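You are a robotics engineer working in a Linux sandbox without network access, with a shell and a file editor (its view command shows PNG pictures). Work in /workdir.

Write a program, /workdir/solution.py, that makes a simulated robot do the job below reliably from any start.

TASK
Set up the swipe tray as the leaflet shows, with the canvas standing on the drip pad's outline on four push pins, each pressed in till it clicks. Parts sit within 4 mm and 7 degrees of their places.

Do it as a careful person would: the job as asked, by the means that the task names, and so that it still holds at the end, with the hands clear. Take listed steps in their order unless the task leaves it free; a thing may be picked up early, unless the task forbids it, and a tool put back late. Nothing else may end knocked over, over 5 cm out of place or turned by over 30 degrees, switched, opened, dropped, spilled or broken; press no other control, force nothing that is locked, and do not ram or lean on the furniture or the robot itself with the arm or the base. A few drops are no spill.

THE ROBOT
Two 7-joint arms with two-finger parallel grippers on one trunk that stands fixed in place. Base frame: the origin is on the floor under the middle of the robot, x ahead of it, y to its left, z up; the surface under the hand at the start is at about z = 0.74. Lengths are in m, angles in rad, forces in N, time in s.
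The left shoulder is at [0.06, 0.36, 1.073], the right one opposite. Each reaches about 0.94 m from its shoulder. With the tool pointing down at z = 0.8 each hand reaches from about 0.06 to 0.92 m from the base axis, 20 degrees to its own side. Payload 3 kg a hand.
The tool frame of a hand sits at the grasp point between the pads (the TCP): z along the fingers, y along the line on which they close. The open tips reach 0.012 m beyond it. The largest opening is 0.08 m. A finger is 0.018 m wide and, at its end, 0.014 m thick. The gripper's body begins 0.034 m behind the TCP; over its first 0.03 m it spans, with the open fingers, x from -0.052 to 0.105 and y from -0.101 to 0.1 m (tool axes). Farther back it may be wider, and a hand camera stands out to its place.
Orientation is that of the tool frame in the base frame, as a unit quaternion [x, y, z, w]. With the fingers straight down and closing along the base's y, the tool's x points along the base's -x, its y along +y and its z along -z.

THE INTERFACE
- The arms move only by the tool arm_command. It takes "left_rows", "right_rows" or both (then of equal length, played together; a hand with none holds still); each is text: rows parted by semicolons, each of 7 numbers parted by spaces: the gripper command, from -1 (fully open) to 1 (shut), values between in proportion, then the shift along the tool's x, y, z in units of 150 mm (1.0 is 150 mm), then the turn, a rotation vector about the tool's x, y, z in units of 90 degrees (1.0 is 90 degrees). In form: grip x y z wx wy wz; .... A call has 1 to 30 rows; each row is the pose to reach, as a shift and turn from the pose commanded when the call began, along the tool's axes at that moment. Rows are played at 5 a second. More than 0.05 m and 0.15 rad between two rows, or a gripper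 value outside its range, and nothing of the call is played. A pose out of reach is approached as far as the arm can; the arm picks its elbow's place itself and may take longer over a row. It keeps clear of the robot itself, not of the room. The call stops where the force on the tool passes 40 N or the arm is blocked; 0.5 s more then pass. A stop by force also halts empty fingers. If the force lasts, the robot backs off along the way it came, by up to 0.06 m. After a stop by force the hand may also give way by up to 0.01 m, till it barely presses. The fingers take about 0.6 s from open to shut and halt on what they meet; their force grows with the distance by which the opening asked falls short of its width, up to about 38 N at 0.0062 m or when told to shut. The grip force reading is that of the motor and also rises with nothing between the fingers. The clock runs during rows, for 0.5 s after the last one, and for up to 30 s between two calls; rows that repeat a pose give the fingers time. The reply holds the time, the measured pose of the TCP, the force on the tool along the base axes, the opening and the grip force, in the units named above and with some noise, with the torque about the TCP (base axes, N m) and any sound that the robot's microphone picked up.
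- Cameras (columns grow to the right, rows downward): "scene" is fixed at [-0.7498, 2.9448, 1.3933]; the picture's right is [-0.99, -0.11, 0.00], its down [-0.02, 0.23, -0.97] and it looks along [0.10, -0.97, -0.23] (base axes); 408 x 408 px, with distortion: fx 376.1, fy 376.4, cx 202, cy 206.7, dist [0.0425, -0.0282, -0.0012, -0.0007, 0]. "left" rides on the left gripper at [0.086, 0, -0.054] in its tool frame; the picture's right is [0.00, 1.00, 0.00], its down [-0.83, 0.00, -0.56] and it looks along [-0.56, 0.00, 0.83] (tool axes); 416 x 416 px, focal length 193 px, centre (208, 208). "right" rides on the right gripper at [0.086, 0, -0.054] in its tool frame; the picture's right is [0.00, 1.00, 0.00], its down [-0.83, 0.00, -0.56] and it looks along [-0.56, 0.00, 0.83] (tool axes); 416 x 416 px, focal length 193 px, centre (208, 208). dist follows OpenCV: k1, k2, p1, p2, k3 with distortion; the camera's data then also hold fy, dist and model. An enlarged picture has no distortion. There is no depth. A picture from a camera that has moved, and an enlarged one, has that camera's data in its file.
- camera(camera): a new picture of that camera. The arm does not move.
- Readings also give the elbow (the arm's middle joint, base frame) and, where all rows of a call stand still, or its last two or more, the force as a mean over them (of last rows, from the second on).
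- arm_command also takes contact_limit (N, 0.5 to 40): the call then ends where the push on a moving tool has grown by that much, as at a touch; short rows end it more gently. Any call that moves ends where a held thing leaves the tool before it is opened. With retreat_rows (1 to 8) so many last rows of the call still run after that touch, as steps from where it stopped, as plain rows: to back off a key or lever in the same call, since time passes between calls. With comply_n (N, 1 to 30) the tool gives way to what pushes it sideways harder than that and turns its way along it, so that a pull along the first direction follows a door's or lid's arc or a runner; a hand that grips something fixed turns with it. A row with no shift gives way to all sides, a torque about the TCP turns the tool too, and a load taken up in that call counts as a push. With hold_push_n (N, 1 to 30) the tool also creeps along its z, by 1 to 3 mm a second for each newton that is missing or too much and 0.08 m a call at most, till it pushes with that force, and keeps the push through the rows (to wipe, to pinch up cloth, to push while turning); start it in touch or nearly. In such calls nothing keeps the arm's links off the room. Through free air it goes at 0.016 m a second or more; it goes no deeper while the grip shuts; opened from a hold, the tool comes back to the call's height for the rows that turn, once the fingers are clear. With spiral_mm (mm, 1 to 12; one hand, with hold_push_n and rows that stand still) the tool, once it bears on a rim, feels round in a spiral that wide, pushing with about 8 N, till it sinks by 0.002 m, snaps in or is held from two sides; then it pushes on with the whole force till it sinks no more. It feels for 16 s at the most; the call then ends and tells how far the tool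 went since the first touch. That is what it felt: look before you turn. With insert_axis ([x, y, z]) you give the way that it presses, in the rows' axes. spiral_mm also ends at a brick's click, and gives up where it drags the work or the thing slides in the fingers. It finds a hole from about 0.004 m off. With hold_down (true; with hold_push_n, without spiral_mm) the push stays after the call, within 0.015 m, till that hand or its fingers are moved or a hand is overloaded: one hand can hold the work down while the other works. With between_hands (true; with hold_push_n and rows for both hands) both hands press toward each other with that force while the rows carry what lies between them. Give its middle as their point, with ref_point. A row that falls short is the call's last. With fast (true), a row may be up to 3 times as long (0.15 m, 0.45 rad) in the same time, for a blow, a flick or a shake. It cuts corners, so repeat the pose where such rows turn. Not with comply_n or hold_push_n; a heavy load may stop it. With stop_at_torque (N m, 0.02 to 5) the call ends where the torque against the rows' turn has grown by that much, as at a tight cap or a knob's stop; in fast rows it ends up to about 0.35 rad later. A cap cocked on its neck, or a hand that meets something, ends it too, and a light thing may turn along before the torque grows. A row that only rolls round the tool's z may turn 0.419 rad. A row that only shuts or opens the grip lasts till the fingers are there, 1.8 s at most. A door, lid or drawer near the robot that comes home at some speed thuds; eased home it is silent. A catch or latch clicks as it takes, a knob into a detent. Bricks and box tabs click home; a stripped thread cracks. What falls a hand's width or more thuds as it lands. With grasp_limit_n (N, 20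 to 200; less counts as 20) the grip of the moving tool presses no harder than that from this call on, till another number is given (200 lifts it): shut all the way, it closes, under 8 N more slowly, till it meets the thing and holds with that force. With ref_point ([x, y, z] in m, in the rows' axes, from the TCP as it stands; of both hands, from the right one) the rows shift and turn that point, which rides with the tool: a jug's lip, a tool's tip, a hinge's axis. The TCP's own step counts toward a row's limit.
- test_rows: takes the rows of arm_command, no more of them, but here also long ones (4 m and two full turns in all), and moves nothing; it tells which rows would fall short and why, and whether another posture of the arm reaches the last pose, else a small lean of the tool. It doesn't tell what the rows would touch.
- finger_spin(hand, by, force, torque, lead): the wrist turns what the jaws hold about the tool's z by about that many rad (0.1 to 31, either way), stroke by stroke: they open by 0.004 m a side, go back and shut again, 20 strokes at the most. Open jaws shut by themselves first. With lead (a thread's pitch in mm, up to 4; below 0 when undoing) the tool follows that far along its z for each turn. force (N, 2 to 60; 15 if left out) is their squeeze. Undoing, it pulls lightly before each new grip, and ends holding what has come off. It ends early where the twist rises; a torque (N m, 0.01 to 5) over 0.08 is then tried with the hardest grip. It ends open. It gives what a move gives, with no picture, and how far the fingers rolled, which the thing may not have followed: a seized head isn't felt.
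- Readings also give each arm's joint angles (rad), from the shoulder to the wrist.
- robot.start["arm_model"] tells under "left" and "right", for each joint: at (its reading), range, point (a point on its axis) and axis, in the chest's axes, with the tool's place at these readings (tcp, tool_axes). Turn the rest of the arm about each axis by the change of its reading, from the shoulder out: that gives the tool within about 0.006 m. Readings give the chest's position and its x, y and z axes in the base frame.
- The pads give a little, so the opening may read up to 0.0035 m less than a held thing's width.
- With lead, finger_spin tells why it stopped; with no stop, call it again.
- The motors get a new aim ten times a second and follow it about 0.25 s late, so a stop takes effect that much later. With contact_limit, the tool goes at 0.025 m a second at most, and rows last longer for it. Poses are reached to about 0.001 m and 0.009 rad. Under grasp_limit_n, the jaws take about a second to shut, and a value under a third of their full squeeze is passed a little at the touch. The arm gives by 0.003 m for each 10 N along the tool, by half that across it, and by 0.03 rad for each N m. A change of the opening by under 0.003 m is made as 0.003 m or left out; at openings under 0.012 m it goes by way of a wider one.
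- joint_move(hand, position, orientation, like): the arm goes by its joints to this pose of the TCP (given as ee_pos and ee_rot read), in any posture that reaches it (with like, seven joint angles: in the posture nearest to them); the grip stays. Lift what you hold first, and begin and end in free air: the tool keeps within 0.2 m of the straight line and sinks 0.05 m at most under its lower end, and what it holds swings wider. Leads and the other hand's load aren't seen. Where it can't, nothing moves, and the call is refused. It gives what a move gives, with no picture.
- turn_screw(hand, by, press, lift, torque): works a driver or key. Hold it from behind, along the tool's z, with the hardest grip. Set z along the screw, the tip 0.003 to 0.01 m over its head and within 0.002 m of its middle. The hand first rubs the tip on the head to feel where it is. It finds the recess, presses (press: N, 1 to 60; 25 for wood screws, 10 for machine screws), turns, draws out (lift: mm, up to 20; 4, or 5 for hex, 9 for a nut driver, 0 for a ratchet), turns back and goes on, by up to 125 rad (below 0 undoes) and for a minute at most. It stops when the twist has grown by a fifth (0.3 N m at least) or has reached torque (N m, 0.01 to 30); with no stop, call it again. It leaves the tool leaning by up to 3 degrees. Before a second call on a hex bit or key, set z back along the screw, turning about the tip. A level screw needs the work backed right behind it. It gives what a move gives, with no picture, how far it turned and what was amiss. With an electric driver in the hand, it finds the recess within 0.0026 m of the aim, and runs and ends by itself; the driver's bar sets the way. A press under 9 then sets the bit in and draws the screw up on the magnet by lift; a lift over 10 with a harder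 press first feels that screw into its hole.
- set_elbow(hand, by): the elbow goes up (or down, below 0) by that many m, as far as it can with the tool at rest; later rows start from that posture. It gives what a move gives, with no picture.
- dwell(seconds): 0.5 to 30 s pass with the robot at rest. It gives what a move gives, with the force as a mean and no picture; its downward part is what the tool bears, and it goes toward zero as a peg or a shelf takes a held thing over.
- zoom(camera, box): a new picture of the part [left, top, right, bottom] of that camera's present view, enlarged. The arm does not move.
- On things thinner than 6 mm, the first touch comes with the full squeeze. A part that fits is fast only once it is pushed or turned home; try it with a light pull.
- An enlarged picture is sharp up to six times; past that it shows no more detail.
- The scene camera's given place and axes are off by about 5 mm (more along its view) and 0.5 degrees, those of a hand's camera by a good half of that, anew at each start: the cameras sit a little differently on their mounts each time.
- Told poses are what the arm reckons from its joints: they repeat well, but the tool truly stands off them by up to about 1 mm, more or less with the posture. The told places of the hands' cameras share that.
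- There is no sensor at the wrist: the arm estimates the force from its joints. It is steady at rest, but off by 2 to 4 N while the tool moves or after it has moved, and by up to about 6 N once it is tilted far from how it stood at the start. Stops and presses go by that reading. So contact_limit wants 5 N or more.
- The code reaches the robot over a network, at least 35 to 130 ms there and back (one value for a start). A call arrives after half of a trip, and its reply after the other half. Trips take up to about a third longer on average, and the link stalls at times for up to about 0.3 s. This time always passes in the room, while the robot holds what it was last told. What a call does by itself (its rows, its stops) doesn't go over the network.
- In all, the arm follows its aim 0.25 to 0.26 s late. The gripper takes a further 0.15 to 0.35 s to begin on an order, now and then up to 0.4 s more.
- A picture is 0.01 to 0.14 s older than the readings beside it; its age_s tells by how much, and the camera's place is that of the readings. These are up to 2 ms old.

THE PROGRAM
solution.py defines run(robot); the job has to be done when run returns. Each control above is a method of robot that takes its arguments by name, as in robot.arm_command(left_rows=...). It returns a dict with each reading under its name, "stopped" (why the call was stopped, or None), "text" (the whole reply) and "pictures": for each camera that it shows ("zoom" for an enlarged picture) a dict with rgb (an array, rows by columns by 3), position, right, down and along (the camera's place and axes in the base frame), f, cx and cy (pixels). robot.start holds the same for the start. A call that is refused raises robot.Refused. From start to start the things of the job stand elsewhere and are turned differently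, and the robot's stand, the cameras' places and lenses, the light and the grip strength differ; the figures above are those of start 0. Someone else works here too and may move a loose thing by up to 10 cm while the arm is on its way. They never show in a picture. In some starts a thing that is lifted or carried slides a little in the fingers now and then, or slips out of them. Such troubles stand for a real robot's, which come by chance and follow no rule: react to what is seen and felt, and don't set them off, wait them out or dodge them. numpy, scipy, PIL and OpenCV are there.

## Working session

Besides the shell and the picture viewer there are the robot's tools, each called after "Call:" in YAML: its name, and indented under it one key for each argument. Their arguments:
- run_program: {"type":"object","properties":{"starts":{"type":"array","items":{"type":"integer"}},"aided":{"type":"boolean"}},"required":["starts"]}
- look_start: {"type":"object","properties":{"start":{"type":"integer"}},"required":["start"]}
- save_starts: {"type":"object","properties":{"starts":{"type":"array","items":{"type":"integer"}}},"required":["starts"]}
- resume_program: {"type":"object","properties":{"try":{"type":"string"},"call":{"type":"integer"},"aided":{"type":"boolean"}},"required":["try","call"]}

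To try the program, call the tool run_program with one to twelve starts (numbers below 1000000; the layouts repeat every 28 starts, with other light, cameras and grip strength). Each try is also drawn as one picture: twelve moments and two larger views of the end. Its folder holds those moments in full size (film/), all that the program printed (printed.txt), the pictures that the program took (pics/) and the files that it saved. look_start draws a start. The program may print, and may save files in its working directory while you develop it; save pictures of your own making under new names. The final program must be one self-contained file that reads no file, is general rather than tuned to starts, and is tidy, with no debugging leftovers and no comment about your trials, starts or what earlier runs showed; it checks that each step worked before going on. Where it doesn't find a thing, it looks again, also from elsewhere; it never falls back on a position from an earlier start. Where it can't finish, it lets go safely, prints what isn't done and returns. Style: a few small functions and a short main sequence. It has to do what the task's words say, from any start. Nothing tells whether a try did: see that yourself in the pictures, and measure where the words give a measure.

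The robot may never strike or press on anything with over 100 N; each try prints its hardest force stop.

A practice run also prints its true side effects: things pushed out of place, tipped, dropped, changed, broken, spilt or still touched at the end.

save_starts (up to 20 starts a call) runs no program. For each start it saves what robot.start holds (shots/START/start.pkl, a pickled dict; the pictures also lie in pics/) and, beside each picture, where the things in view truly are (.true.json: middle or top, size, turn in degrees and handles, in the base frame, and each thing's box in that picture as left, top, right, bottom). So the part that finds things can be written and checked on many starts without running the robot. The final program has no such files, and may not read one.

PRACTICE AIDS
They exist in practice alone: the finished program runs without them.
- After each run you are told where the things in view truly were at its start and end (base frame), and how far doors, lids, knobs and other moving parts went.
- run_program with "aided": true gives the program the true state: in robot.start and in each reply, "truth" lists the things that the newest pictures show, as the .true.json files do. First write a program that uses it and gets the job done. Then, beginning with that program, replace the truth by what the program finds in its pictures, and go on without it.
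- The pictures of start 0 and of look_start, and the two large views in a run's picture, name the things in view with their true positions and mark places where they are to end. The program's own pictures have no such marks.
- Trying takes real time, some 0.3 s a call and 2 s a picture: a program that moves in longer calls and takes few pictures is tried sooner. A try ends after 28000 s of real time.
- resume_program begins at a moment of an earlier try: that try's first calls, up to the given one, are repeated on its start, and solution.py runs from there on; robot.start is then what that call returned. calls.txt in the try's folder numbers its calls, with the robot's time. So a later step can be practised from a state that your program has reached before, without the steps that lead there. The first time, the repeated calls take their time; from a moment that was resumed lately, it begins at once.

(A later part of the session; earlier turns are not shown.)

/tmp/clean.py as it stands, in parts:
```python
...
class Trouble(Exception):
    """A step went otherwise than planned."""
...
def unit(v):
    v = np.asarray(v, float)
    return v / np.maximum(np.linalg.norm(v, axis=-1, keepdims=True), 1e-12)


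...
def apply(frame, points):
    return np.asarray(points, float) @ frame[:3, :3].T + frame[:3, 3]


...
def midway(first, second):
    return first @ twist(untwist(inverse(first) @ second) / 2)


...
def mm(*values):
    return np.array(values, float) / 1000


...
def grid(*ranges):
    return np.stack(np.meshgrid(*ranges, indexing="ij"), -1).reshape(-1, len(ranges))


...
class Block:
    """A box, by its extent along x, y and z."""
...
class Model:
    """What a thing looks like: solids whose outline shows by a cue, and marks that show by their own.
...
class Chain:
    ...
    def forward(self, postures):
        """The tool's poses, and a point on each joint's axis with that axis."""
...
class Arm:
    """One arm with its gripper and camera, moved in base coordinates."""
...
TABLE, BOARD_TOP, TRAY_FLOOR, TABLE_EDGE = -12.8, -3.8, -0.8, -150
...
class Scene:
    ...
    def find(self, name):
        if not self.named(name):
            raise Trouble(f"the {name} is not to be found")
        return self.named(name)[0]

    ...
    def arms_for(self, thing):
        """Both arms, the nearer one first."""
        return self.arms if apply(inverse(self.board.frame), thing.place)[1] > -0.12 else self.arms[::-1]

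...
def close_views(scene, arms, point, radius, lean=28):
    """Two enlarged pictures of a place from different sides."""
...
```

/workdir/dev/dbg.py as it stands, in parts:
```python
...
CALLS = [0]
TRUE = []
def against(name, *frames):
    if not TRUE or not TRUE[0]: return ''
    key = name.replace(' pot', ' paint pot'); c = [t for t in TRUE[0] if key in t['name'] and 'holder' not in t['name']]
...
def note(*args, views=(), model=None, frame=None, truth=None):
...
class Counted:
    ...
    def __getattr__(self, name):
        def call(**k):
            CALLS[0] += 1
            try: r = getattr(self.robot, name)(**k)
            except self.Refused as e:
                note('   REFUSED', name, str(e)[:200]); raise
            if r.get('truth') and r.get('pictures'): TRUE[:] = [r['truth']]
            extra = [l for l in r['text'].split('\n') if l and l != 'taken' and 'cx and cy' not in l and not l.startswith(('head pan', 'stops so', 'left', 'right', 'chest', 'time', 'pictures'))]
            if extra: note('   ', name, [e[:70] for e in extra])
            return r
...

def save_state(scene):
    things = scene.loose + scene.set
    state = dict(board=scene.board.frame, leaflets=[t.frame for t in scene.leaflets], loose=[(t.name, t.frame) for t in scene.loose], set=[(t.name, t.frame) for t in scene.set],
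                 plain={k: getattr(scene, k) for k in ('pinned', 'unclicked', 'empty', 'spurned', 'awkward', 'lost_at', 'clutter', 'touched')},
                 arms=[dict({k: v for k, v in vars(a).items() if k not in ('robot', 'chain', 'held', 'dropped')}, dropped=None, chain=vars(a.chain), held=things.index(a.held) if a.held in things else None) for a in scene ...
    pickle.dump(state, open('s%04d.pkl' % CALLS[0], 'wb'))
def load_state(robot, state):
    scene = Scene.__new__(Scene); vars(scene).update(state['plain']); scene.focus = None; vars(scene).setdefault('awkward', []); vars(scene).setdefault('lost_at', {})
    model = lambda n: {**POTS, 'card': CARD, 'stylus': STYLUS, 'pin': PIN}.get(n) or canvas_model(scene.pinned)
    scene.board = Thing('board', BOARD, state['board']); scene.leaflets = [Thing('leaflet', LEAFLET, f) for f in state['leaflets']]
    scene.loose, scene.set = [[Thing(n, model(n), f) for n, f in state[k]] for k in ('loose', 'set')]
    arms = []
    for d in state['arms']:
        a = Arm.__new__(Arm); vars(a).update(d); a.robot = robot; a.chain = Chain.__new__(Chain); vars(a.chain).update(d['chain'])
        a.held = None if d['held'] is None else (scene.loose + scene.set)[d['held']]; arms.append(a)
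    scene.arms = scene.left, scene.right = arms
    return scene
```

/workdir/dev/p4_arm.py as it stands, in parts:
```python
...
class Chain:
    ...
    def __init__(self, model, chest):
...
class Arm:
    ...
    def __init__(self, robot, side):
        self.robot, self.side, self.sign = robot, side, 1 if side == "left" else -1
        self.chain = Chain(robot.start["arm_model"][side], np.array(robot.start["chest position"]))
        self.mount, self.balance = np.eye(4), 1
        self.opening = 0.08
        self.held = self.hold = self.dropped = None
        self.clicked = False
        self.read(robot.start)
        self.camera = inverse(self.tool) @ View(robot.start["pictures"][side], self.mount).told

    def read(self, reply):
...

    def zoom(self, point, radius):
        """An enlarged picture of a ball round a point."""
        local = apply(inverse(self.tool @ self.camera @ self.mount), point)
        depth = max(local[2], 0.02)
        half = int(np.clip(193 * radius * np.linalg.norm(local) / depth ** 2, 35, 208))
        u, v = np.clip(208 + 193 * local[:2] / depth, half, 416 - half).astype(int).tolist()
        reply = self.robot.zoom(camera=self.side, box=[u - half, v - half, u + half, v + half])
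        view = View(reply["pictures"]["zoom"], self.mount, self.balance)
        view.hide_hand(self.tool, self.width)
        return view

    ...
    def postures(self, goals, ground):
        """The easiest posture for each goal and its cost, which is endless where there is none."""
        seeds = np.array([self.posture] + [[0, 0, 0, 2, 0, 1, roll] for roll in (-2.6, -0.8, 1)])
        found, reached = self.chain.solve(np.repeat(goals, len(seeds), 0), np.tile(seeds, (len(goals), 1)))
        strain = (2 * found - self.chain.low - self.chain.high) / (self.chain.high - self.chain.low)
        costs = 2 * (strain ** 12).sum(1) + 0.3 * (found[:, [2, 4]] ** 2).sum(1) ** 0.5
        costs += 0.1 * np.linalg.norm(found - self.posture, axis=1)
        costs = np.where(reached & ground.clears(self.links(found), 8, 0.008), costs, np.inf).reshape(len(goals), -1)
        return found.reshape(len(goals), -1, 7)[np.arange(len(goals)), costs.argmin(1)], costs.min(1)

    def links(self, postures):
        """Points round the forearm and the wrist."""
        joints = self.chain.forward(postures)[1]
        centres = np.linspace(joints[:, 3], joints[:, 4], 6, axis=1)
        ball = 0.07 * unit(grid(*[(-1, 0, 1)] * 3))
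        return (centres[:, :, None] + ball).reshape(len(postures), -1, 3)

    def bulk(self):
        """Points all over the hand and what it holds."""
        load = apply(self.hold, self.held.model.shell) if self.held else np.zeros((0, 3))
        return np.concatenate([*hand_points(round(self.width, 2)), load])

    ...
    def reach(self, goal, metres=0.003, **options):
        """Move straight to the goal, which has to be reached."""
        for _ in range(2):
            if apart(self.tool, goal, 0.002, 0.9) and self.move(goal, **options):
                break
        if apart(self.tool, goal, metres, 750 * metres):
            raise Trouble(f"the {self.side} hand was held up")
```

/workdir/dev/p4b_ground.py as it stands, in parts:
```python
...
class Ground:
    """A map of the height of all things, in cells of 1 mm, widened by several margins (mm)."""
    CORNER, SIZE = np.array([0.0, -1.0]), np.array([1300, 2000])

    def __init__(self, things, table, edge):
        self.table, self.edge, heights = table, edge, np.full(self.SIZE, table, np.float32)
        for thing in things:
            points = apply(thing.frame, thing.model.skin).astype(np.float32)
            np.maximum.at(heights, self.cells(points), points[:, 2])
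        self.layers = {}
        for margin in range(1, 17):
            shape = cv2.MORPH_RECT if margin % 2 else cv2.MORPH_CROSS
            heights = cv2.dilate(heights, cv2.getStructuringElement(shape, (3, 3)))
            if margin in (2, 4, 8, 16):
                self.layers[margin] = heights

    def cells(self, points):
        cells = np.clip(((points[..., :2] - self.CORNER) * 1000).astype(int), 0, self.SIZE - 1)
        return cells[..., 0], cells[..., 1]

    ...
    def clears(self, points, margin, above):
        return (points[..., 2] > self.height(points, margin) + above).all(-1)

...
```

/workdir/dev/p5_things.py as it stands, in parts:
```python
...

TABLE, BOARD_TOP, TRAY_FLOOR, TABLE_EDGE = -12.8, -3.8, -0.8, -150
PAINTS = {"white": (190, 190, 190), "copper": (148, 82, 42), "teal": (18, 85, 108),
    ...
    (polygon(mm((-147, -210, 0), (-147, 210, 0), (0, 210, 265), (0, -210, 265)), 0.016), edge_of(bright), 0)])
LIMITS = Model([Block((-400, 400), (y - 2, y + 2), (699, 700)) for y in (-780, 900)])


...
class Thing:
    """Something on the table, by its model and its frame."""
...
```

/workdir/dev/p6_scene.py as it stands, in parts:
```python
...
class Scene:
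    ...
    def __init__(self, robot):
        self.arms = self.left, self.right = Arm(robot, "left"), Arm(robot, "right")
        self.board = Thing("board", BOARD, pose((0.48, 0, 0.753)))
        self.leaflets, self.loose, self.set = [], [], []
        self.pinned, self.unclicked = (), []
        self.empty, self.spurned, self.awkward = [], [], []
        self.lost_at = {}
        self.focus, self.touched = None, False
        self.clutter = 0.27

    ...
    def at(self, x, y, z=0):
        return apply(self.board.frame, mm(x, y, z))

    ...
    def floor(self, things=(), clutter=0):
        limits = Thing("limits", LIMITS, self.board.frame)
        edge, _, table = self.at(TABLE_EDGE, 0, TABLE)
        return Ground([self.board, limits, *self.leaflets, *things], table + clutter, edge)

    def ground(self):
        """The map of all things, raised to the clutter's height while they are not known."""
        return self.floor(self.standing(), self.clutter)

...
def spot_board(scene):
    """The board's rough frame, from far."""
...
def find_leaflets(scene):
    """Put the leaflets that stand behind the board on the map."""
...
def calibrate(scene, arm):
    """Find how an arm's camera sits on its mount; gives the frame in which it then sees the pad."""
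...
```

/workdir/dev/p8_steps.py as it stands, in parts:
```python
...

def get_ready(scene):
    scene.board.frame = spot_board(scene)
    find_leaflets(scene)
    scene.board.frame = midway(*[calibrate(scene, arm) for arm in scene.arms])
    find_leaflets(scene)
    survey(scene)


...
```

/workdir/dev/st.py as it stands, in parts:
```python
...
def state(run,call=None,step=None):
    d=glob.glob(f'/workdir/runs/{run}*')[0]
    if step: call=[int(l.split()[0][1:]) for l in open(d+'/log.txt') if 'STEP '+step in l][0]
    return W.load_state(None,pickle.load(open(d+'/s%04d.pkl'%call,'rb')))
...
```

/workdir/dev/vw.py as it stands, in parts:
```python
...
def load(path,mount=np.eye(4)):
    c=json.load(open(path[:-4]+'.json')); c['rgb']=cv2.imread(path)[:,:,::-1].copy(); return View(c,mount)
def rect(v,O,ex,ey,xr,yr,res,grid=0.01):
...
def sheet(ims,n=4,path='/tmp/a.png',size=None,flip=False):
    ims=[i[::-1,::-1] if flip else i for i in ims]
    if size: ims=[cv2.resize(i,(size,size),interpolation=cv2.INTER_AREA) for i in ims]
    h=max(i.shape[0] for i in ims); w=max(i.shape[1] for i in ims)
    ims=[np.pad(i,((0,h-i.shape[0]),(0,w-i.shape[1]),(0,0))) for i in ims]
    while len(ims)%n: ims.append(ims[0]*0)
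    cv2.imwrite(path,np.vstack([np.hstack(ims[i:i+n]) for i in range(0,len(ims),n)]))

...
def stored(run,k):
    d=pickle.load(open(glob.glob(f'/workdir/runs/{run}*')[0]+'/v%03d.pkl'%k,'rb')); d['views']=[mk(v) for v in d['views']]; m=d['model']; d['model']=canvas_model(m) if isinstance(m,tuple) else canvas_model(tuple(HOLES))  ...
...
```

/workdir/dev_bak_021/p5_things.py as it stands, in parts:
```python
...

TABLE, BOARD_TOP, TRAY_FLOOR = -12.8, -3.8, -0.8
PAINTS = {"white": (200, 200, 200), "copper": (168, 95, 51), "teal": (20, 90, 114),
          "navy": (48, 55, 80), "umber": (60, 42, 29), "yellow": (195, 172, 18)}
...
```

```bash
cd /workdir && awk -F' ' '{n=substr($1,2)+0} n>=40 && n<=80' runs/038_start134/log.txt | cut -c1-200; echo; awk -F' ' '{n=substr($1,2)+0} n>=515 && n<=560' runs/038_start126/log.txt | cut -c1-200; sed -n '524,542p' runs/038_start126/calls.txt;  echo; awk -F' ' '{n=substr($1,2)+0} n>=548 && n<=580' runs/038_start135/log.txt | cut -c1-200; sed -n '552,562p' runs/038_start135/calls.txt
```

```text
c41 survey (75, -300) [577.0 65.7 753.3 | tilt 0.0 dir -98.1 yaw 0.2] #8
c41 found white pot 0 [710.5 -183.7 772.0 | tilt 0.0 dir 0.0 yaw 0.0] 0.9444 
c41 found copper pot 0 [591.7 -183.7 772.0 | tilt 0.0 dir 0.0 yaw 0.0] 0.9267 
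c41 found teal pot 0 [786.1 -388.9 762.0 | tilt 80.0 dir 0.0 yaw 0.0] 0.7997 
c41 found navy pot 0 [710.5 -316.9 772.0 | tilt 0.0 dir 0.0 yaw 0.0] 0.928 
c41 found umber pot 0 [624.1 -273.7 772.0 | tilt 0.0 dir 0.0 yaw 0.0] 0.9077 
c41 found yellow pot 0 [483.7 -309.7 772.0 | tilt 0.0 dir 0.0 yaw 0.0] 0.939 
c41 found card 0 [767.8 -198.7 787.5 | tilt 0.0 dir -98.1 yaw 0.2] 0.9859 
c41 found stylus 0 [766.1 -294.7 814.5 | tilt 0.0 dir -98.1 yaw 0.2] 0.6606 
c41 STEP pin_canvas 1 0 18.27 
c46 inspect canvas [545.5 367.9 757.0 | tilt 0.2 dir -45.1 yaw -167.3] 0.7116 [3.3, 2.0, -1.0] []  #9
c46 plan canvas 0 left 1.652 
c50 confirm [546.0 367.8 757.0 | tilt 0.2 dir -45.1 yaw -167.3] 0.5699 [0.5, -0.2, -0.0] #10
c51     arm_command ['stopped in row 4 (left hand): the force on the tool passed its limit a'] 
c51 TROUBLE the left hand was held up reach:793 < pick:1620 < advance:1778 < install:1789 < lay_canvas:1801 < pin_canvas:1859 < persist:2167 
c57 board [576.5 66.1 753.3 | tilt 0.0 dir -91.9 yaw 0.3] 0.7858 0.7858 [-0.5, 0.4, -0.0] #11
c62 board anew [577.2 65.7 753.3 | tilt 0.0 dir -77.9 yaw 0.2] 0.7987 [0.6, -0.4, -0.0] #12
c69 survey (75, 300) [577.2 65.7 753.3 | tilt 0.0 dir -77.9 yaw 0.2] #13
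c69 found canvas 0 [575.0 365.9 758.0 | tilt 0.0 dir 0.0 yaw 10.0] 0.4024 
c69 STEP pin_canvas 1 1 25.1 
c73 inspect canvas [575.6 371.1 757.1 | tilt 0.0 dir -49.4 yaw 12.5] 0.7419 [0.6, 5.2, -0.9] []  #14
c73 inspect pin [722.2 342.8 761.2 | tilt 91.4 dir 95.4 yaw -106.7] 0.6261 [-1.1, 2.0, -0.0] []  #15
c73 plan canvas 0 left 1.693 
c77 confirm [576.2 370.9 757.1 | tilt 0.0 dir -49.4 yaw 12.5] 0.6033 [0.6, -0.2, -0.0] #16
c79 gripped left canvas [522.3 423.7 765.4 | tilt 179.8 dir 141.3 yaw -167.4] [-40.6 -63.0 8.1 | tilt 179.9 dir 46.8 yaw -179.9] 0.03 0.0247 8 
c79 carry 19 0 [765.4, 770.0, 790.8] 

c515 over [570.5 85.9 775.0 | tilt 0.0 dir -149.0 yaw 120.4] [571.0 86.2 821.8 | tilt 169.8 dir 119.0 yaw -59.6] 8 
c517 down [0.0, 0.0, 0.0] [-0.4, 0.3, 0.2] [-1.5, -2.5, -0.6] 
c524 inspect navy pot [570.5 85.5 775.1 | tilt 0.3 dir -26.8 yaw 0.2] 0.6851 [0.4, -0.7, -0.1] [0.69]  #104
c524 STEP put_in umber pot 0 129.3 
c527     joint_move ['the right forearm leant on something, up to 29 N', 'stopped (right hand): the arm was blocked; the commanded pose is now t'] 
c528     arm_command ['the right forearm leant on something, up to 31 N', 'hardest press of base, trunk or arm so far: 31 N', 'stopped in row 3 (right hand): the arm was blocked; the commanded pose'] 
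c528 TROUBLE the right hand was held up reach:793 < travel:728 < close_views:1375 < inspect:1467 < install:1786 < put_in:2003 < persist:2167 
c529     dwell ['hardest press of base, trunk or arm so far: 31 N'] 
c530     dwell ['hardest press of base, trunk or arm so far: 31 N'] 
c531     joint_move ['the right forearm leant on something, up to 30 N', 'hardest press of base, trunk or arm so far: 31 N', 'stopped (right hand): the arm was blocked (forearm on something outsid'] 
c532     arm_command ['the right forearm leant on something, up to 32 N', 'hardest press of base, trunk or arm so far: 31 N', 'stopped in row 2 (right hand): the arm was blocked; the commanded pose'] 
c532 TROUBLE the right hand was held up reach:793 < travel:728 < go:699 < park:1142 < use:1146 < glance:1171 < spot_board:1190 < follow_board:1199 < regroup:2034 < persist:2164 
c533     dwell ['hardest press of base, trunk or arm so far: 31 N'] 
c534     dwell ['hardest press of base, trunk or arm so far: 31 N'] 
c535     joint_move ['the right forearm leant on something, up to 22 N', 'hardest press of base, trunk or arm so far: 31 N', 'stopped (right hand): the arm was blocked; the commanded pose is now t'] 
c536     arm_command ['the right forearm leant on something, up to 51 N', 'hardest press of base, trunk or arm so far: 50 N', 'stopped in row 2 (right hand): the arm was blocked (forearm on somethi'] 
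c536 TROUBLE the right hand was held up reach:793 < travel:728 < go:699 < park:1142 < use:1146 < glance:1171 < spot_board:1190 < follow_board:1199 < regroup:2034 < persist:2164 
c537     dwell ['hardest press of base, trunk or arm so far: 50 N'] 
c538     dwell ['hardest press of base, trunk or arm so far: 50 N'] 
c539     joint_move ['hardest press of base, trunk or arm so far: 50 N'] 
c540     joint_move ['hardest press of base, trunk or arm so far: 50 N'] 
c541 board [426.8 115.1 753.3 | tilt 0.0 dir -134.2 yaw 0.1] 0.8744 0.8744 [-0.1, -0.2, -0.0] #105
c542     joint_move ['hardest press of base, trunk or arm so far: 50 N'] 
c544     joint_move ['hardest press of base, trunk or arm so far: 50 N'] 
c545     joint_move ['hardest press of base, trunk or arm so far: 50 N'] 
c546 board anew [427.1 115.3 753.3 | tilt 0.0 dir -98.2 yaw 0.1] 0.839 [0.4, 0.2, -0.0] #106
c547     joint_move ['hardest press of base, trunk or arm so far: 50 N'] 
c549     joint_move ['hardest press of base, trunk or arm so far: 50 N'] 
c551     joint_move ['hardest press of base, trunk or arm so far: 50 N'] 
c552 survey (-50, -450) [427.1 115.3 753.3 | tilt 0.0 dir -98.2 yaw 0.1] #107
c552 found umber pot 0 [309.9 -306.0 763.0 | tilt 0.0 dir 0.0 yaw 0.0] 0.8498 
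c553     joint_move ['hardest press of base, trunk or arm so far: 50 N'] 
c555     joint_move ['hardest press of base, trunk or arm so far: 50 N'] 
c557     joint_move ['hardest press of base, trunk or arm so far: 50 N'] 
c558 survey (75, -300) [427.1 115.3 753.3 | tilt 0.0 dir -98.2 yaw 0.1] #108
c558 found yellow pot 0 [564.1 -173.7 772.0 | tilt 0.0 dir 0.0 yaw 0.0] 0.9514 
c558 found card 0 [617.8 -149.2 787.5 | tilt 0.0 dir -98.2 yaw 0.1] 0.9726 
c558 found stylus 0 [616.1 -245.2 814.5 | tilt 0.0 dir -98.2 yaw 0.1] 0.6874 
c558 STEP put_in umber pot 3 133.5 
c559     joint_move ['hardest press of base, trunk or arm so far: 50 N'] 
524 1011.9 s joint_move
525 1014.7 s joint_move
526 1019.1 s joint_move
527 1020.9 s arm_command
528 1022.0 s dwell
529 1023.0 s dwell
530 1024.4 s joint_move
531 1026.2 s arm_command
532 1027.2 s dwell
533 1028.3 s dwell
534 1029.8 s joint_move
535 1031.8 s arm_command
536 1032.9 s dwell
537 1034.0 s dwell
538 1036.8 s joint_move
539 1040.8 s joint_move
540 1040.9 s zoom
541 1043.4 s joint_move
542 1043.5 s zoom

c549 inspect umber pot [522.8 -25.3 775.0 | tilt 0.4 dir 47.0 yaw 0.1] 0.6932 [2.2, -1.0, -0.2] [0.69]  #107
c549 STEP put_in yellow pot 0 112.7 
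c554 inspect yellow pot [284.3 -297.0 770.3 | tilt 0.5 dir 20.5 yaw 17.7] 0.6356 [-4.2, -0.5, -1.6] []  #108
c554 plan yellow pot 0 right 3.36 
c558 TROUBLE the right hand was held up reach:793 < travel:728 < pick:1617 < advance:1778 < install:1789 < put_in:2003 < persist:2167 
c563 board [380.3 64.6 753.3 | tilt 0.0 dir 59.7 yaw 0.2] 0.8934 0.8934 [1.6, 0.2, -0.0] #109
c568 board anew [378.6 64.6 753.3 | tilt 0.0 dir -27.5 yaw 0.1] 0.8405 [-1.7, -0.1, -0.0] #110
c574 survey (-50, -300) [378.6 64.6 753.3 | tilt 0.0 dir -27.5 yaw 0.1] #111
c574 found yellow pot 0 [285.7 -293.1 772.0 | tilt 0.0 dir 0.0 yaw 0.0] 0.9086 
c574 STEP put_in yellow pot 1 116.4 
c578 inspect yellow pot [284.7 -297.0 771.0 | tilt 0.2 dir 100.2 yaw -2.0] 0.6924 [-1.0, -4.0, -1.0] []  #112
c578 plan yellow pot 0 right 3.51 
552 1028.4 s arm_command
553 1031.5 s joint_move
554 1032.9 s arm_command
555 1033.7 s arm_command
556 1034.7 s dwell
557 1035.7 s dwell
558 1038.0 s joint_move
559 1042.0 s joint_move
560 1042.0 s zoom
561 1044.5 s joint_move
562 1044.6 s zoom
```

```bash
cd /workdir && grep -c "leant" runs/*/log.txt | grep -v ":0"; grep -h "leant" runs/0{0,1,2}*/log.txt runs/03[0-7]*/log.txt | cut -c1-170 | head -20; echo; cat runs/03[3-8]*/log.txt | grep -o "'[^']*'" | sed 's/[0-9.]\+/N/g' | sort | uniq -c | sort -rn | head -40; python3 - <<'E'
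from dev.st import *
import dev.vw as W
sc=state('038_start126',524); a=sc.right; t=sc.find('umber pot'); print(t.place, a.posture, a.tool[:3,3])
def swing(self,goal,posture):
    for q in np.linspace(self.posture,posture,6):
        T,p,_=self.chain.forward(q[None]); print(np.round(q,2),'elbow',p[0,3],'wrist',p[0,5],'tcp',T[0,:3,3])
    self.tool,self.posture=goal,posture; print()
W.Arm.swing=swing; W.Arm.reach=lambda s,g,**k: print('reach',g[:3,3]); W.Arm.zoom=lambda *a:None
W.close_views(sc,sc.arms_for(t),t.place,t.model.radius+.035)
print(a.chain.points, a.chain.low,a.chain.high)
E
```

```text
runs/038_start126/log.txt:6

    156 'heard: snap'
    143 'hardest press of base, trunk or arm so far: N N'
    130 'stopped in row N (left hand): the force on the tool changed by as much'
     72 'stopped in row N (right hand): the force on the tool changed by as muc'
      6 'the right forearm leant on something, up to N N'
      4 'stopped in row N (left hand): the held thing left the tool; the comman'
      3 'stopped in row N (right hand): the held thing left the tool; the comma'
      3 'stopped in row N (left hand): the held thing left the tool; the comma'
      2 'stopped in row N (right hand): the held thing left the tool; the comm'
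      2 'stopped in row N (right hand): the force on the tool passed its limit '
      2 'stopped in row N (right hand): the arm was blocked; the commanded pose'
      2 'stopped in row N (left hand): the force on the tool passed its limit a'
      2 'stopped (right hand): the arm was blocked; the commanded pose is now t'
      2 'heard: thud'
      1 'stopped in row N (right hand): the force on the tool changed by as mu'
      1 'stopped in row N (right hand): the arm was blocked (forearm on somethi'
      1 'stopped (right hand): the held thing left the tool; the commanded pose'
      1 'stopped (right hand): the arm was blocked (forearm on something outsid'
      1 'stopped (left hand): the held thing left the tool; the commanded pose '
[ 0.3082 -0.3103  0.763 ] [ 0.293 -1.178 -0.197  2.707  0.347  1.292 -1.084] [ 0.3156 -0.2693  1.2175]
reach [0.5728 0.0862 0.9232]
[ 0.21  0.38  0.28  1.95 -0.01  1.   -2.66] elbow [0.2411 0.2988 1.3376] wrist [0.5353 0.128  1.141 ] tcp [0.573  0.0859 0.9233]
[ 0.06  0.15  0.17  2.03  0.07  1.13 -2.51] elbow [0.1874 0.338  1.3728] wrist [0.5381 0.251  1.2187] tcp [0.5828 0.2237 1.    ]
[-0.08 -0.07  0.06  2.12  0.15  1.27 -2.36] elbow [0.1202 0.3598 1.3939] wrist [0.4986 0.367  1.2888] tcp [0.5484 0.3427 1.0709]
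[-0.22 -0.29 -0.05  2.21  0.24  1.41 -2.21] elbow [0.0469 0.361  1.3993] wrist [0.4224 0.4632 1.3459] tcp [0.4827 0.4309 1.1317]
[-0.37 -0.52 -0.15  2.3   0.32  1.55 -2.06] elbow [-0.0241  0.3411  1.388 ] wrist [0.3204 0.5299 1.3856] tcp [0.401  0.4833 1.1808]
[-0.51 -0.74 -0.26  2.39  0.4   1.69 -1.91] elbow [-0.0849  0.303   1.3601] wrist [0.2066 0.5625 1.405 ] tcp [0.3171 0.5015 1.2189]

reach [0.3171 0.5015 1.2189]
reach [ 0.3156 -0.2693  1.2175]
[ 0.29 -1.18 -0.2   2.71  0.35  1.29 -1.08] elbow [-0.1853 -0.4506  1.2687] wrist [ 0.1904 -0.3856  1.3628] tcp [ 0.3154 -0.2688  1.2168]
[ 0.23 -0.94 -0.16  2.55  0.28  1.27 -0.87] elbow [-0.1392 -0.4206  1.3247] wrist [ 0.2451 -0.3747  1.3917] tcp [ 0.3723 -0.2874  1.2281]
[ 0.18 -0.71 -0.12  2.38  0.21  1.26 -0.65] elbow [-0.0791 -0.3943  1.3665] wrist [ 0.3104 -0.364   1.4061] tcp [ 0.4345 -0.3043  1.2283]
[ 0.12 -0.47 -0.08  2.22  0.14  1.24 -0.43] elbow [-0.0091 -0.3744  1.3919] wrist [ 0.3831 -0.3565  1.4034] tcp [ 0.5002 -0.3211  1.2146]
[ 0.06 -0.24 -0.04  2.06  0.07  1.22 -0.22] elbow [ 0.0665 -0.3626  1.3995] wrist [ 0.4588 -0.3546  1.3823] tcp [ 0.5662 -0.3392  1.1853]
[0.  0.  0.  1.9 0.  1.2 0. ] elbow [ 0.1424 -0.3598  1.389 ] wrist [ 0.5324 -0.3598  1.3428] tcp [ 0.6289 -0.3598  1.1397]

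reach [ 0.6289 -0.3598  1.1397]
[0.  0.  0.  1.9 0.  1.2 0. ] elbow [ 0.1424 -0.3598  1.389 ] wrist [ 0.5324 -0.3598  1.3428] tcp [ 0.6289 -0.3598  1.1397]
[ 0.31 -0.16 -0.25  2.08 -0.19  1.23 -0.61] elbow [ 0.0924 -0.3704  1.3978] wrist [ 0.4803 -0.3424  1.3429] tcp [ 0.5675 -0.3595  1.1362]
[ 0.62 -0.33 -0.49  2.26 -0.38  1.27 -1.22] elbow [ 0.0562 -0.4101  1.3957] wrist [ 0.4359 -0.3417  1.3224] tcp [ 0.5118 -0.3619  1.1116]
[ 0.93 -0.49 -0.74  2.44 -0.56  1.3  -1.83] elbow [ 0.0476 -0.4686  1.3807] wrist [ 0.4039 -0.3408  1.2759] tcp [ 0.4611 -0.3537  1.0588]
[ 1.24 -0.65 -0.98  2.62 -0.75  1.33 -2.44] elbow [ 0.0739 -0.5289  1.3521] wrist [ 0.3757 -0.3234  1.2074] tcp [ 0.4047 -0.3255  0.9844]
[ 1.55 -0.81 -1.23  2.8  -0.94  1.37 -3.05] elbow [ 0.1324 -0.5724  1.3101] wrist [ 0.3326 -0.2863  1.1302] tcp [ 0.3254 -0.2825  0.9054]

reach [ 0.3254 -0.2825  0.9054]
reach [ 0.3254 -0.2825  0.9054]
[ 1.55 -0.81 -1.23  2.8  -0.94  1.37 -3.05] elbow [ 0.1324 -0.5724  1.3101] wrist [ 0.3326 -0.2863  1.1302] tcp [ 0.3254 -0.2825  0.9054]
[ 1.26 -0.71 -1.    2.81 -0.71  1.29 -2.99] elbow [ 0.0725 -0.5463  1.3408] wrist [ 0.3272 -0.3104  1.1572] tcp [ 0.3254 -0.2971  0.9326]
[ 0.97 -0.62 -0.78  2.83 -0.48  1.2  -2.93] elbow [ 0.0314 -0.5031  1.3651] wrist [ 0.3217 -0.3252  1.1692] tcp [ 0.3249 -0.3058  0.9452]
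[ 0.68 -0.52 -0.55  2.84 -0.25  1.12 -2.87] elbow [ 0.0134 -0.4527  1.3827] wrist [ 0.3199 -0.3353  1.1669] tcp [ 0.3269 -0.3118  0.9433]
[ 0.39 -0.42 -0.32  2.85 -0.02  1.04 -2.81] elbow [ 0.018  -0.4054  1.3937] wrist [ 0.3218 -0.3456  1.152 ] tcp [ 0.3313 -0.3184  0.929 ]
[ 0.1  -0.32 -0.1   2.86  0.21  0.96 -2.76] elbow [ 0.0406 -0.3698  1.3989] wrist [ 0.3246 -0.359   1.1279] tcp [ 0.3361 -0.3275  0.9054]

reach [ 0.3361 -0.3275  0.9054]
[[ 0.0599 -0.3598  1.073 ]
 [ 0.0599 -0.3598  1.073 ]
 [ 0.082  -0.3532  1.3882]
 [ 0.1585 -0.323   1.3822]
 [ 0.5133 -0.1828  1.2888]
 [ 0.5133 -0.1828  1.2888]
 [ 0.5952 -0.1503  1.1819]] [-2.8623 -1.7279 -2.8623  0.55   -2.8623 -0.576  -3.6477] [2.8623 1.7279 2.8623 3.0369 2.8623 3.1241 2.0769]grep: runs/00*/log.txt: No such file or directory
```

View /workdir/runs/038_start126/film.png

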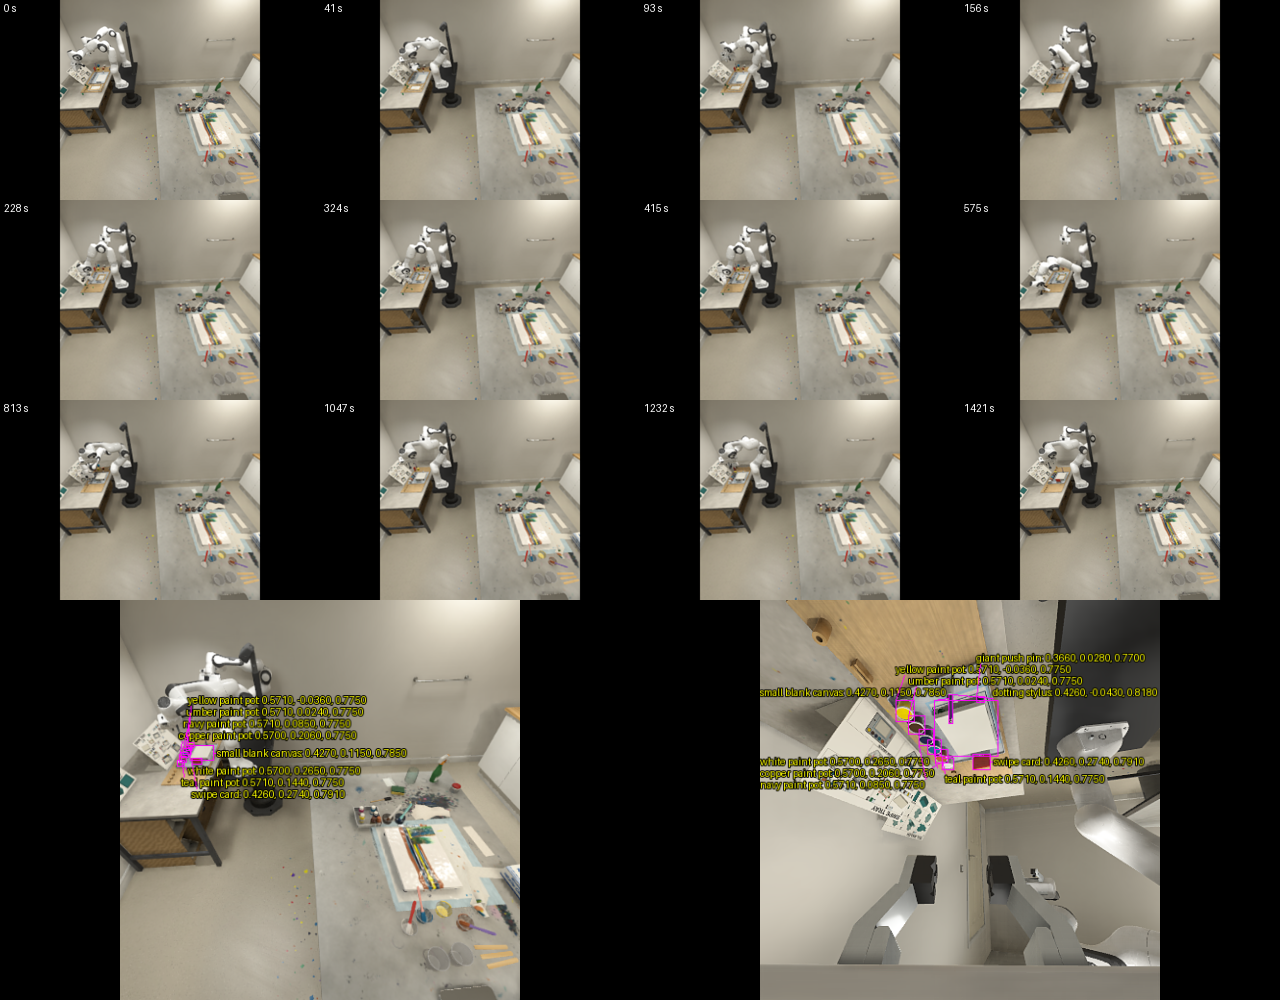

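```bash
cd /workdir && python3 - <<'E'
from dev.st import *
ims=[]
for r,k in (('038_start126',107),('038_start135',111)):
    d=stored(r,k); b=state(r,step='stand_canvas').board.frame
    for v in d['views']:
        ims.append(rect(v,apply(b,mm(0,0,TABLE)),b[:3,1],b[:3,0],(-.95,-.4),(-.25,.3),0.0012,grid=0.05))
sheet(ims,3)
E
ls runs/038_start126/pics | head -3; ls runs/038_start126/pics | wc -l
```

```text
000_left.json
000_left.png
000_right.json
436
```

View /tmp/a.png

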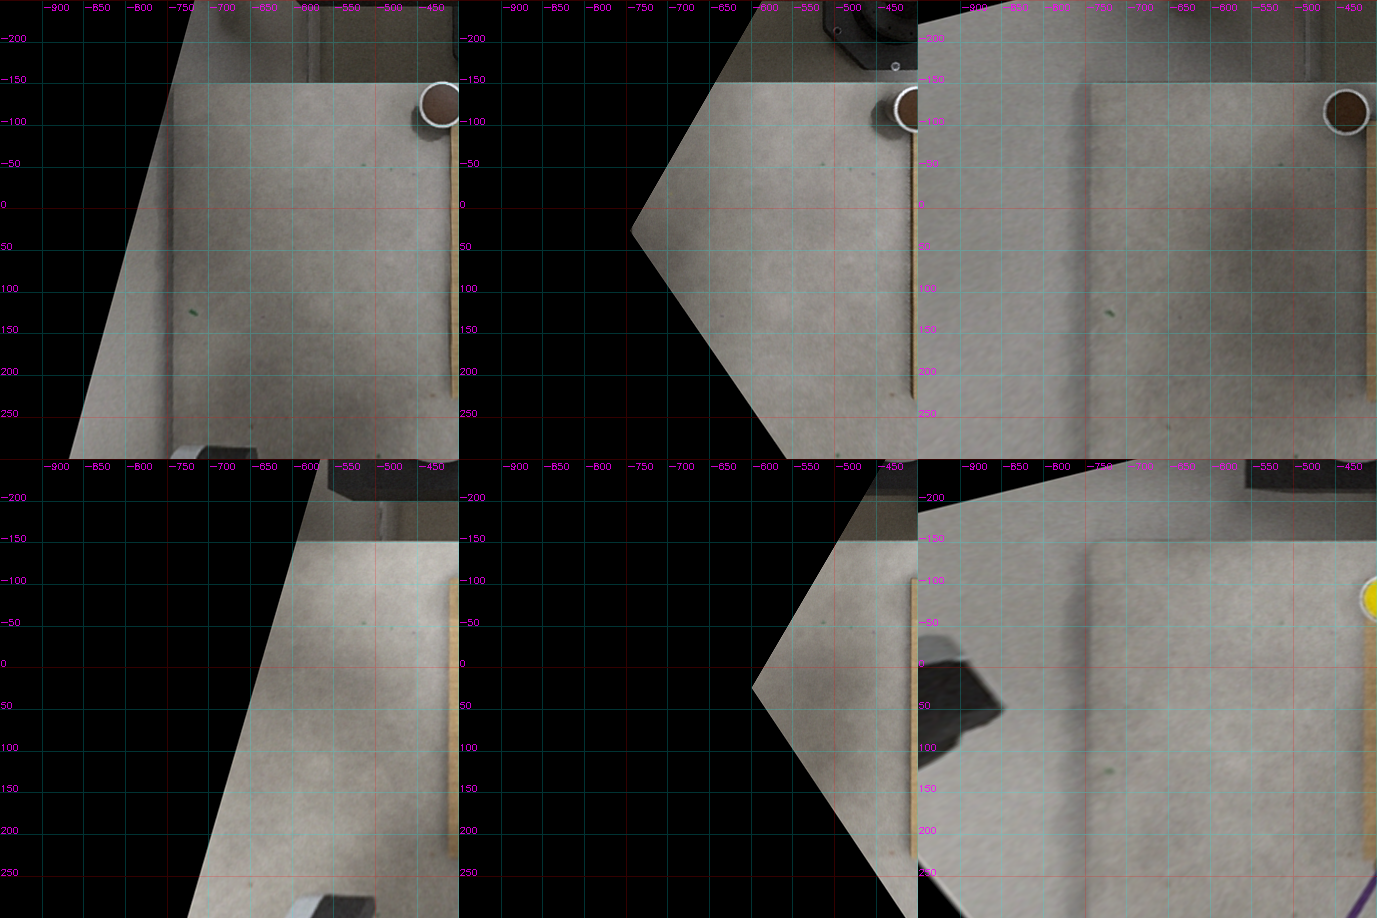

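```bash
cd /workdir && python3 - <<'E'
from dev.ed import *
rep('p5_things.py','TABLE, BOARD_TOP, TRAY_FLOOR, TABLE_EDGE = -12.8, -3.8, -0.8, -150','TABLE, BOARD_TOP, TRAY_FLOOR = -12.8, -3.8, -0.8\nTABLE_CORNER = (-150, -745, TABLE)')
rep('p5_things.py','LIMITS = Model([Block((-400, 400), (y - 2, y + 2), (699, 700)) for y in (-780, 900)])\n','')
rep('p4b_ground.py','''    """A map of the height of all things, in cells of 1 mm, widened by several margins (mm)."""
''','''    """A map of the height of all things, in cells of 1 mm, widened by several margins (mm).

    The table is given by its near right corner, where it meets a wall."""
''')
rep('p4b_ground.py','''    CORNER, SIZE = ''','''    ORIGIN, SIZE = ''')
rep('p4b_ground.py','self.CORNER','self.ORIGIN')
rep('p4b_ground.py','''    def __init__(self, things, table, edge):
        self.table, self.edge, heights = table, edge, np.full(self.SIZE, table, np.float32)
''','''    def __init__(self, things, corner):
        self.edge, _, self.table = corner
        heights = np.full(self.SIZE, self.table, np.float32)
        heights[:, :self.cells(corner)[1]] = 3
''')
sub('p6_scene.py','        limits = Thing("limits"','    def ground(self)','''        return Ground([self.board, *self.leaflets, *things], self.corner + clutter * Z)

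''')
rep('p6_scene.py','''        self.leaflets, self.loose, self.set = [], [], []
''','''        self.corner = self.at(*TABLE_CORNER)
        self.leaflets, self.loose, self.set = [], [], []
''')
rep('p8_steps.py','''    scene.board.frame = spot_board(scene)
    find_leaflets(scene)
    scene.board.frame = midway(*[calibrate(scene, arm) for arm in scene.arms])
    find_leaflets(scene)
''','''    take_bearings(scene, spot_board(scene))
    take_bearings(scene, midway(*[calibrate(scene, arm) for arm in scene.arms]))
''')
rep('p8_steps.py','def get_ready(scene):','''def take_bearings(scene, board):
    """Set up the map from the board's frame."""
    scene.board.frame = board
    scene.corner = scene.at(*TABLE_CORNER)
    find_leaflets(scene)


def get_ready(scene):''')
sub('p4_arm.py','    def swing(','    def zoom(','''    def joint_move(self, goal, posture):
        quaternion = Rotation.from_matrix(goal[:3, :3]).as_quat()
        return self.read(self.robot.joint_move(hand=self.side, position=goal[:3, 3].tolist(),
                                               orientation=quaternion.tolist(), like=posture.tolist()))

    def swing(self, goal, posture, halvings=2):
        """Go by the joints to a pose in that posture; a way that is refused is tried in halves.

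        An arm that is blocked goes back, and shuns that posture from then on."""
        start = self.tool, self.posture
        try:
            stopped = self.joint_move(goal, posture)
        except self.robot.Refused:
            if not halvings:
                return self.reach(goal, metres=0.02)
            half = (self.posture + posture) / 2
            self.swing(self.chain.forward(half[None])[0][0], half, halvings - 1)
            return self.swing(goal, posture, halvings - 1)
        if stopped:
            self.shunned.append(posture)
            self.joint_move(*start)
            raise Trouble(f"the {self.side} arm has met something")
        return None

''')
rep('p4_arm.py','''        self.clicked = False
        self.read(robot.start)''','''        self.clicked, self.shunned = False, []
        self.read(robot.start)''')
rep('p4_arm.py','''        costs = np.where(reached & ground.clears(self.links(found)''','''        costs += sum(5 * (np.abs(found - posture)[:, :4].max(1) < 0.3) for posture in self.shunned)
        costs = np.where(reached & ground.clears(self.links(found)''')
sub('p4_arm.py','        """Points round the forearm and the wrist."""','    def bulk(','''        """Points round the forearm, and round the elbow and the wrist, which are wider along their axes."""
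        _, joints, axes = self.chain.forward(postures)
        hubs = [(joints + side * axes)[:, [3, 5]] for side in (-0.06, 0.06)]
        centres = np.concatenate([np.linspace(joints[:, 3], joints[:, 4], 6, axis=1), *hubs], 1)
        ball = 0.07 * unit(grid(*[(-1, 0, 1)] * 3))
        return (centres[:, :, None] + ball).reshape(len(postures), -1, 3)

''')
rep('dbg.py',"'clutter', 'touched')","'clutter', 'touched', 'corner')")
rep('dbg.py',"    arms = []\n","    arms = []; vars(scene).setdefault('corner', scene.at(*TABLE_CORNER))\n")
rep('dbg.py',"a = Arm.__new__(Arm); ","a = Arm.__new__(Arm); a.shunned = []; ")
rep('dbg.py',"            if extra: note(","""            if 'right_joint angles' in r and WALL:
                scene = WALL[0]; gap = scene.right.links(np.array(r['right_joint angles'])[None])[0][:, 1].min() - scene.corner[1]
                if gap < WALL[1] - 0.003: WALL[1] = gap; note('WALL', name, float(gap))
            if extra: note(""")
rep('dbg.py',"TRUE = []\n","TRUE = []\nWALL = []\n")
rep('dbg.py',"def save_state(scene):\n","def save_state(scene):\n    WALL[:] = [scene, WALL[1] if WALL else 0.06]\n")
rep('dbg.py',"'head pan', ","'head pan', 'hardest press', ")
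E
cat /tmp/mall.py; grep -n "corner\|Ground\|LIMITS\|TABLE_EDGE\|board.frame *=" dev/mock.py | head
```

```text
import sys; sys.path.insert(0,'/workdir')
from dev.mock import *
import multiprocessing as mp
def f(n): dry(n)
if __name__=='__main__': mp.Pool(2,maxtasksperchild=1).map(f,[int(a) for a in sys.argv[1:]],1)
32:    tray=T['swipe tray']['centre']; S.board.frame=pose([tray[0]-0.043,tray[1],0.7528])
```

```bash
cd /workdir && sed -i '32s/$/; S.corner=S.at(*TABLE_CORNER)/' dev/mock.py && cat dev/mock.py | tail -n 42; python3 - <<'E'
import pickle,json,glob
for n in range(28):
    for f in glob.glob(f'shots/{n}/pics/*.true.json')+glob.glob(f'shots/{n}/*.true.json'):
        j=json.load(open(f)); j=j if isinstance(j,list) else j.get('things',[])
        t=[t for t in j if t['name']=='swipe tray']
        if t: print(n,t[0]['centre'][:2],end='; '); break
E
```

```text
# ---- perception stubs and a whole dry run
def dry(n,verbose=False):
    S,things=make(n); truth={id(t):t.frame.copy() for t in things}
    W.spot_board=lambda scene:(W.glance(scene,scene.left,scene.at(50,0),0.35,0.5,(0,5)),scene.board.frame)[1]
    def leaf(scene): W.glance(scene,scene.left,scene.at(380,200,80),1,0.56,(0,35)); scene.clutter=0.13
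    W.find_leaflets=leaf
    def cal(scene,arm):
        for d,by,lean in ((0.36,0,0),(0.3,-70,38),(0.3,50,33)): W.glance(scene,arm,scene.board.place,0.15,d,(by,lean))
        arm.go([pose(scene.at(0,0,160),turn(Y,40)@DOWN)],scene.floor()); return scene.board.frame
    W.calibrate=cal
    def sv(scene):
        for z in (300,-300,0):
            for sp in W.STANDPOINTS: W.glance(scene,scene.right if z<0 else scene.left,scene.at(75,z),0.3,0.46,sp)
        [W.glance(scene, arm, scene.at(50, 0), 0.2, 0.36, (-45, 25)) for arm in scene.arms]
        scene.loose+=things; scene.clutter=0
    W.survey=sv
    W.measure=lambda *a:True; W.either_side=lambda t,v:[t.frame]; W.confirm=lambda *a:np.zeros(3); W.oversee=lambda *a:[1]; W.Scene.mask=lambda s,v,*a:v; W.weigh_up=lambda *a:False
    W.fit=lambda m,f,*a:(f,1)
    def ptc(arm,b): arm.move(b); arm.clicked=True; return True
    W.push_till_click=ptc
    if not hasattr(W,'_pick'): W._pick=W.pick
    def pk(scene,arm,thing,tool,posture,width,room):
        arm.want=width-0.001; STAT['picks'].append(thing.name[:3]+arm.side[0]+str(room)); W._pick(scene,arm,thing,tool,posture,width,room); arm.want=0.016
    W.pick=pk
    def grip(self,opening,**o): self.opening=opening; self.width=opening or getattr(self,'want',0.016); return self.width
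    Arm.grip=grip
    STAT.update(calls=0,picks=[]); t0=time.process_time(); out='ok'
    import traceback
    try:
        W.get_ready(S); [W.pin_canvas(S,k) for k in (1,2,3,4)]; W.stand_canvas(S)
        c=S.find('canvas'); f=c.frame
        for k,(dx,dy) in enumerate(((5,0),(-5,0),(0,5),(0,-5))):
            c.frame=shifted(f,mm(dx,dy,0)); W.nudge(S,c,f)
        c.frame=f
        for name in TRAY_PARTS:
            if S.named(name): W.put_in(S,name)
        for a in S.arms: S.park(a)
    except Trouble as e:
        out='FAIL %s '%e+' < '.join('%s:%d'%(f.name,f.lineno) for f in traceback.extract_tb(e.__traceback__)[::-1][:6])
    print([ (a[1],(a[2]*1000).round().astype(int).tolist()) if a[0]=='carry' else 'JOINTS' for a in LOG if a[0].startswith('carry')])
    print(n,out,STAT['calls'],'%.0fs'%(time.process_time()-t0),' '.join(STAT['picks']),flush=True); return S
0 [0.52, -0.035]; 1 [0.42, -0.085]; 2 [0.47, -0.035]; 3 [0.42, -0.035]; 4 [0.52, 0.015]; 5 [0.52, 0.115]; 6 [0.57, 0.065]; 7 [0.57, 0.015]; 8 [0.62, -0.035]; 9 [0.42, 0.015]; 10 [0.57, 0.015]; 11 [0.52, -0.035]; 12 [0.52, -0.085]; 13 [0.47, -0.035]; 14 [0.47, 0.115]; 15 [0.62, -0.035]; 16 [0.52, -0.035]; 17 [0.57, -0.085]; 18 [0.47, 0.065]; 19 [0.52, -0.035]; 20 [0.52, 0.015]; 21 [0.52, 0.065]; 22 [0.62, 0.065]; 23 [0.42, 0.065]; 24 [0.57, -0.085]; 25 [0.52, -0.035]; 26 [0.52, -0.035]; 27 [0.52, -0.085]; 
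```

```bash
cd /workdir && timeout 570 python3 /tmp/mall.py 5 14 6 18 21 22 23 1 2>&1 | grep -v '^\['
```

```text
5 ok 356 86s canl8 pinl4 pinl2 pinl4 pinl2 pinl2 pinl2 pinl2 pinl2 pinl2 canl8 whir2 copr4 tear4 navr4 umbr4 yelr4 carr4 styr2
14 ok 350 99s canl8 pinl2 pinl4 pinl2 pinl2 pinl2 pinl4 pinl4 pinl4 pinl4 pinl2 pinl2 canl8 whir4 copr4 tear2 navr4 yelr4 carr4 styr2
6 ok 350 102s canl8 pinl4 pinl4 pinl2 pinl4 pinl2 pinl4 pinl4 pinl4 pinl4 pinl2 canl8 whir4 copr4 tear4 navr2 navr4 umbr4 yelr4 carr4 styr2
18 ok 333 98s canl8 pinl2 pinl2 pinl2 pinl2 pinl4 pinl2 pinl2 pinl4 pinl2 pinl4 canl8 whir4 copr4 tear4 tear4 navr4 yelr4 carr4 styr2
21 ok 340 96s canl8 pinl2 pinl2 pinl4 pinl4 pinl4 pinl4 pinl4 pinl2 pinl4 pinl4 canl8 whir2 copr4 tear2 navr4 umbr4 yelr4 carr4 styr2
22 ok 369 115s canl8 pinl4 pinl4 pinl4 pinl4 pinl4 pinl2 pinl4 pinl2 pinl4 pinl4 pinl4 pinl2 canl8 whir4 copr4 tear2 teal2 navr4 umbr4 yelr4 carr4 styr2
23 ok 306 89s canl8 pinl2 pinl2 pinl4 pinl2 pinl4 pinl2 pinl2 pinl4 canl4 whir4 copr4 tear4 navr4 umbr2 carr8 styr2
1 ok 327 96s canl8 pinl4 pinl4 pinl2 pinl4 pinl4 pinl2 pinl4 pinl2 pinl2 canl8 whir4 copr4 tear4 umbr4 yelr2 yelr8 carr8 styr2
```

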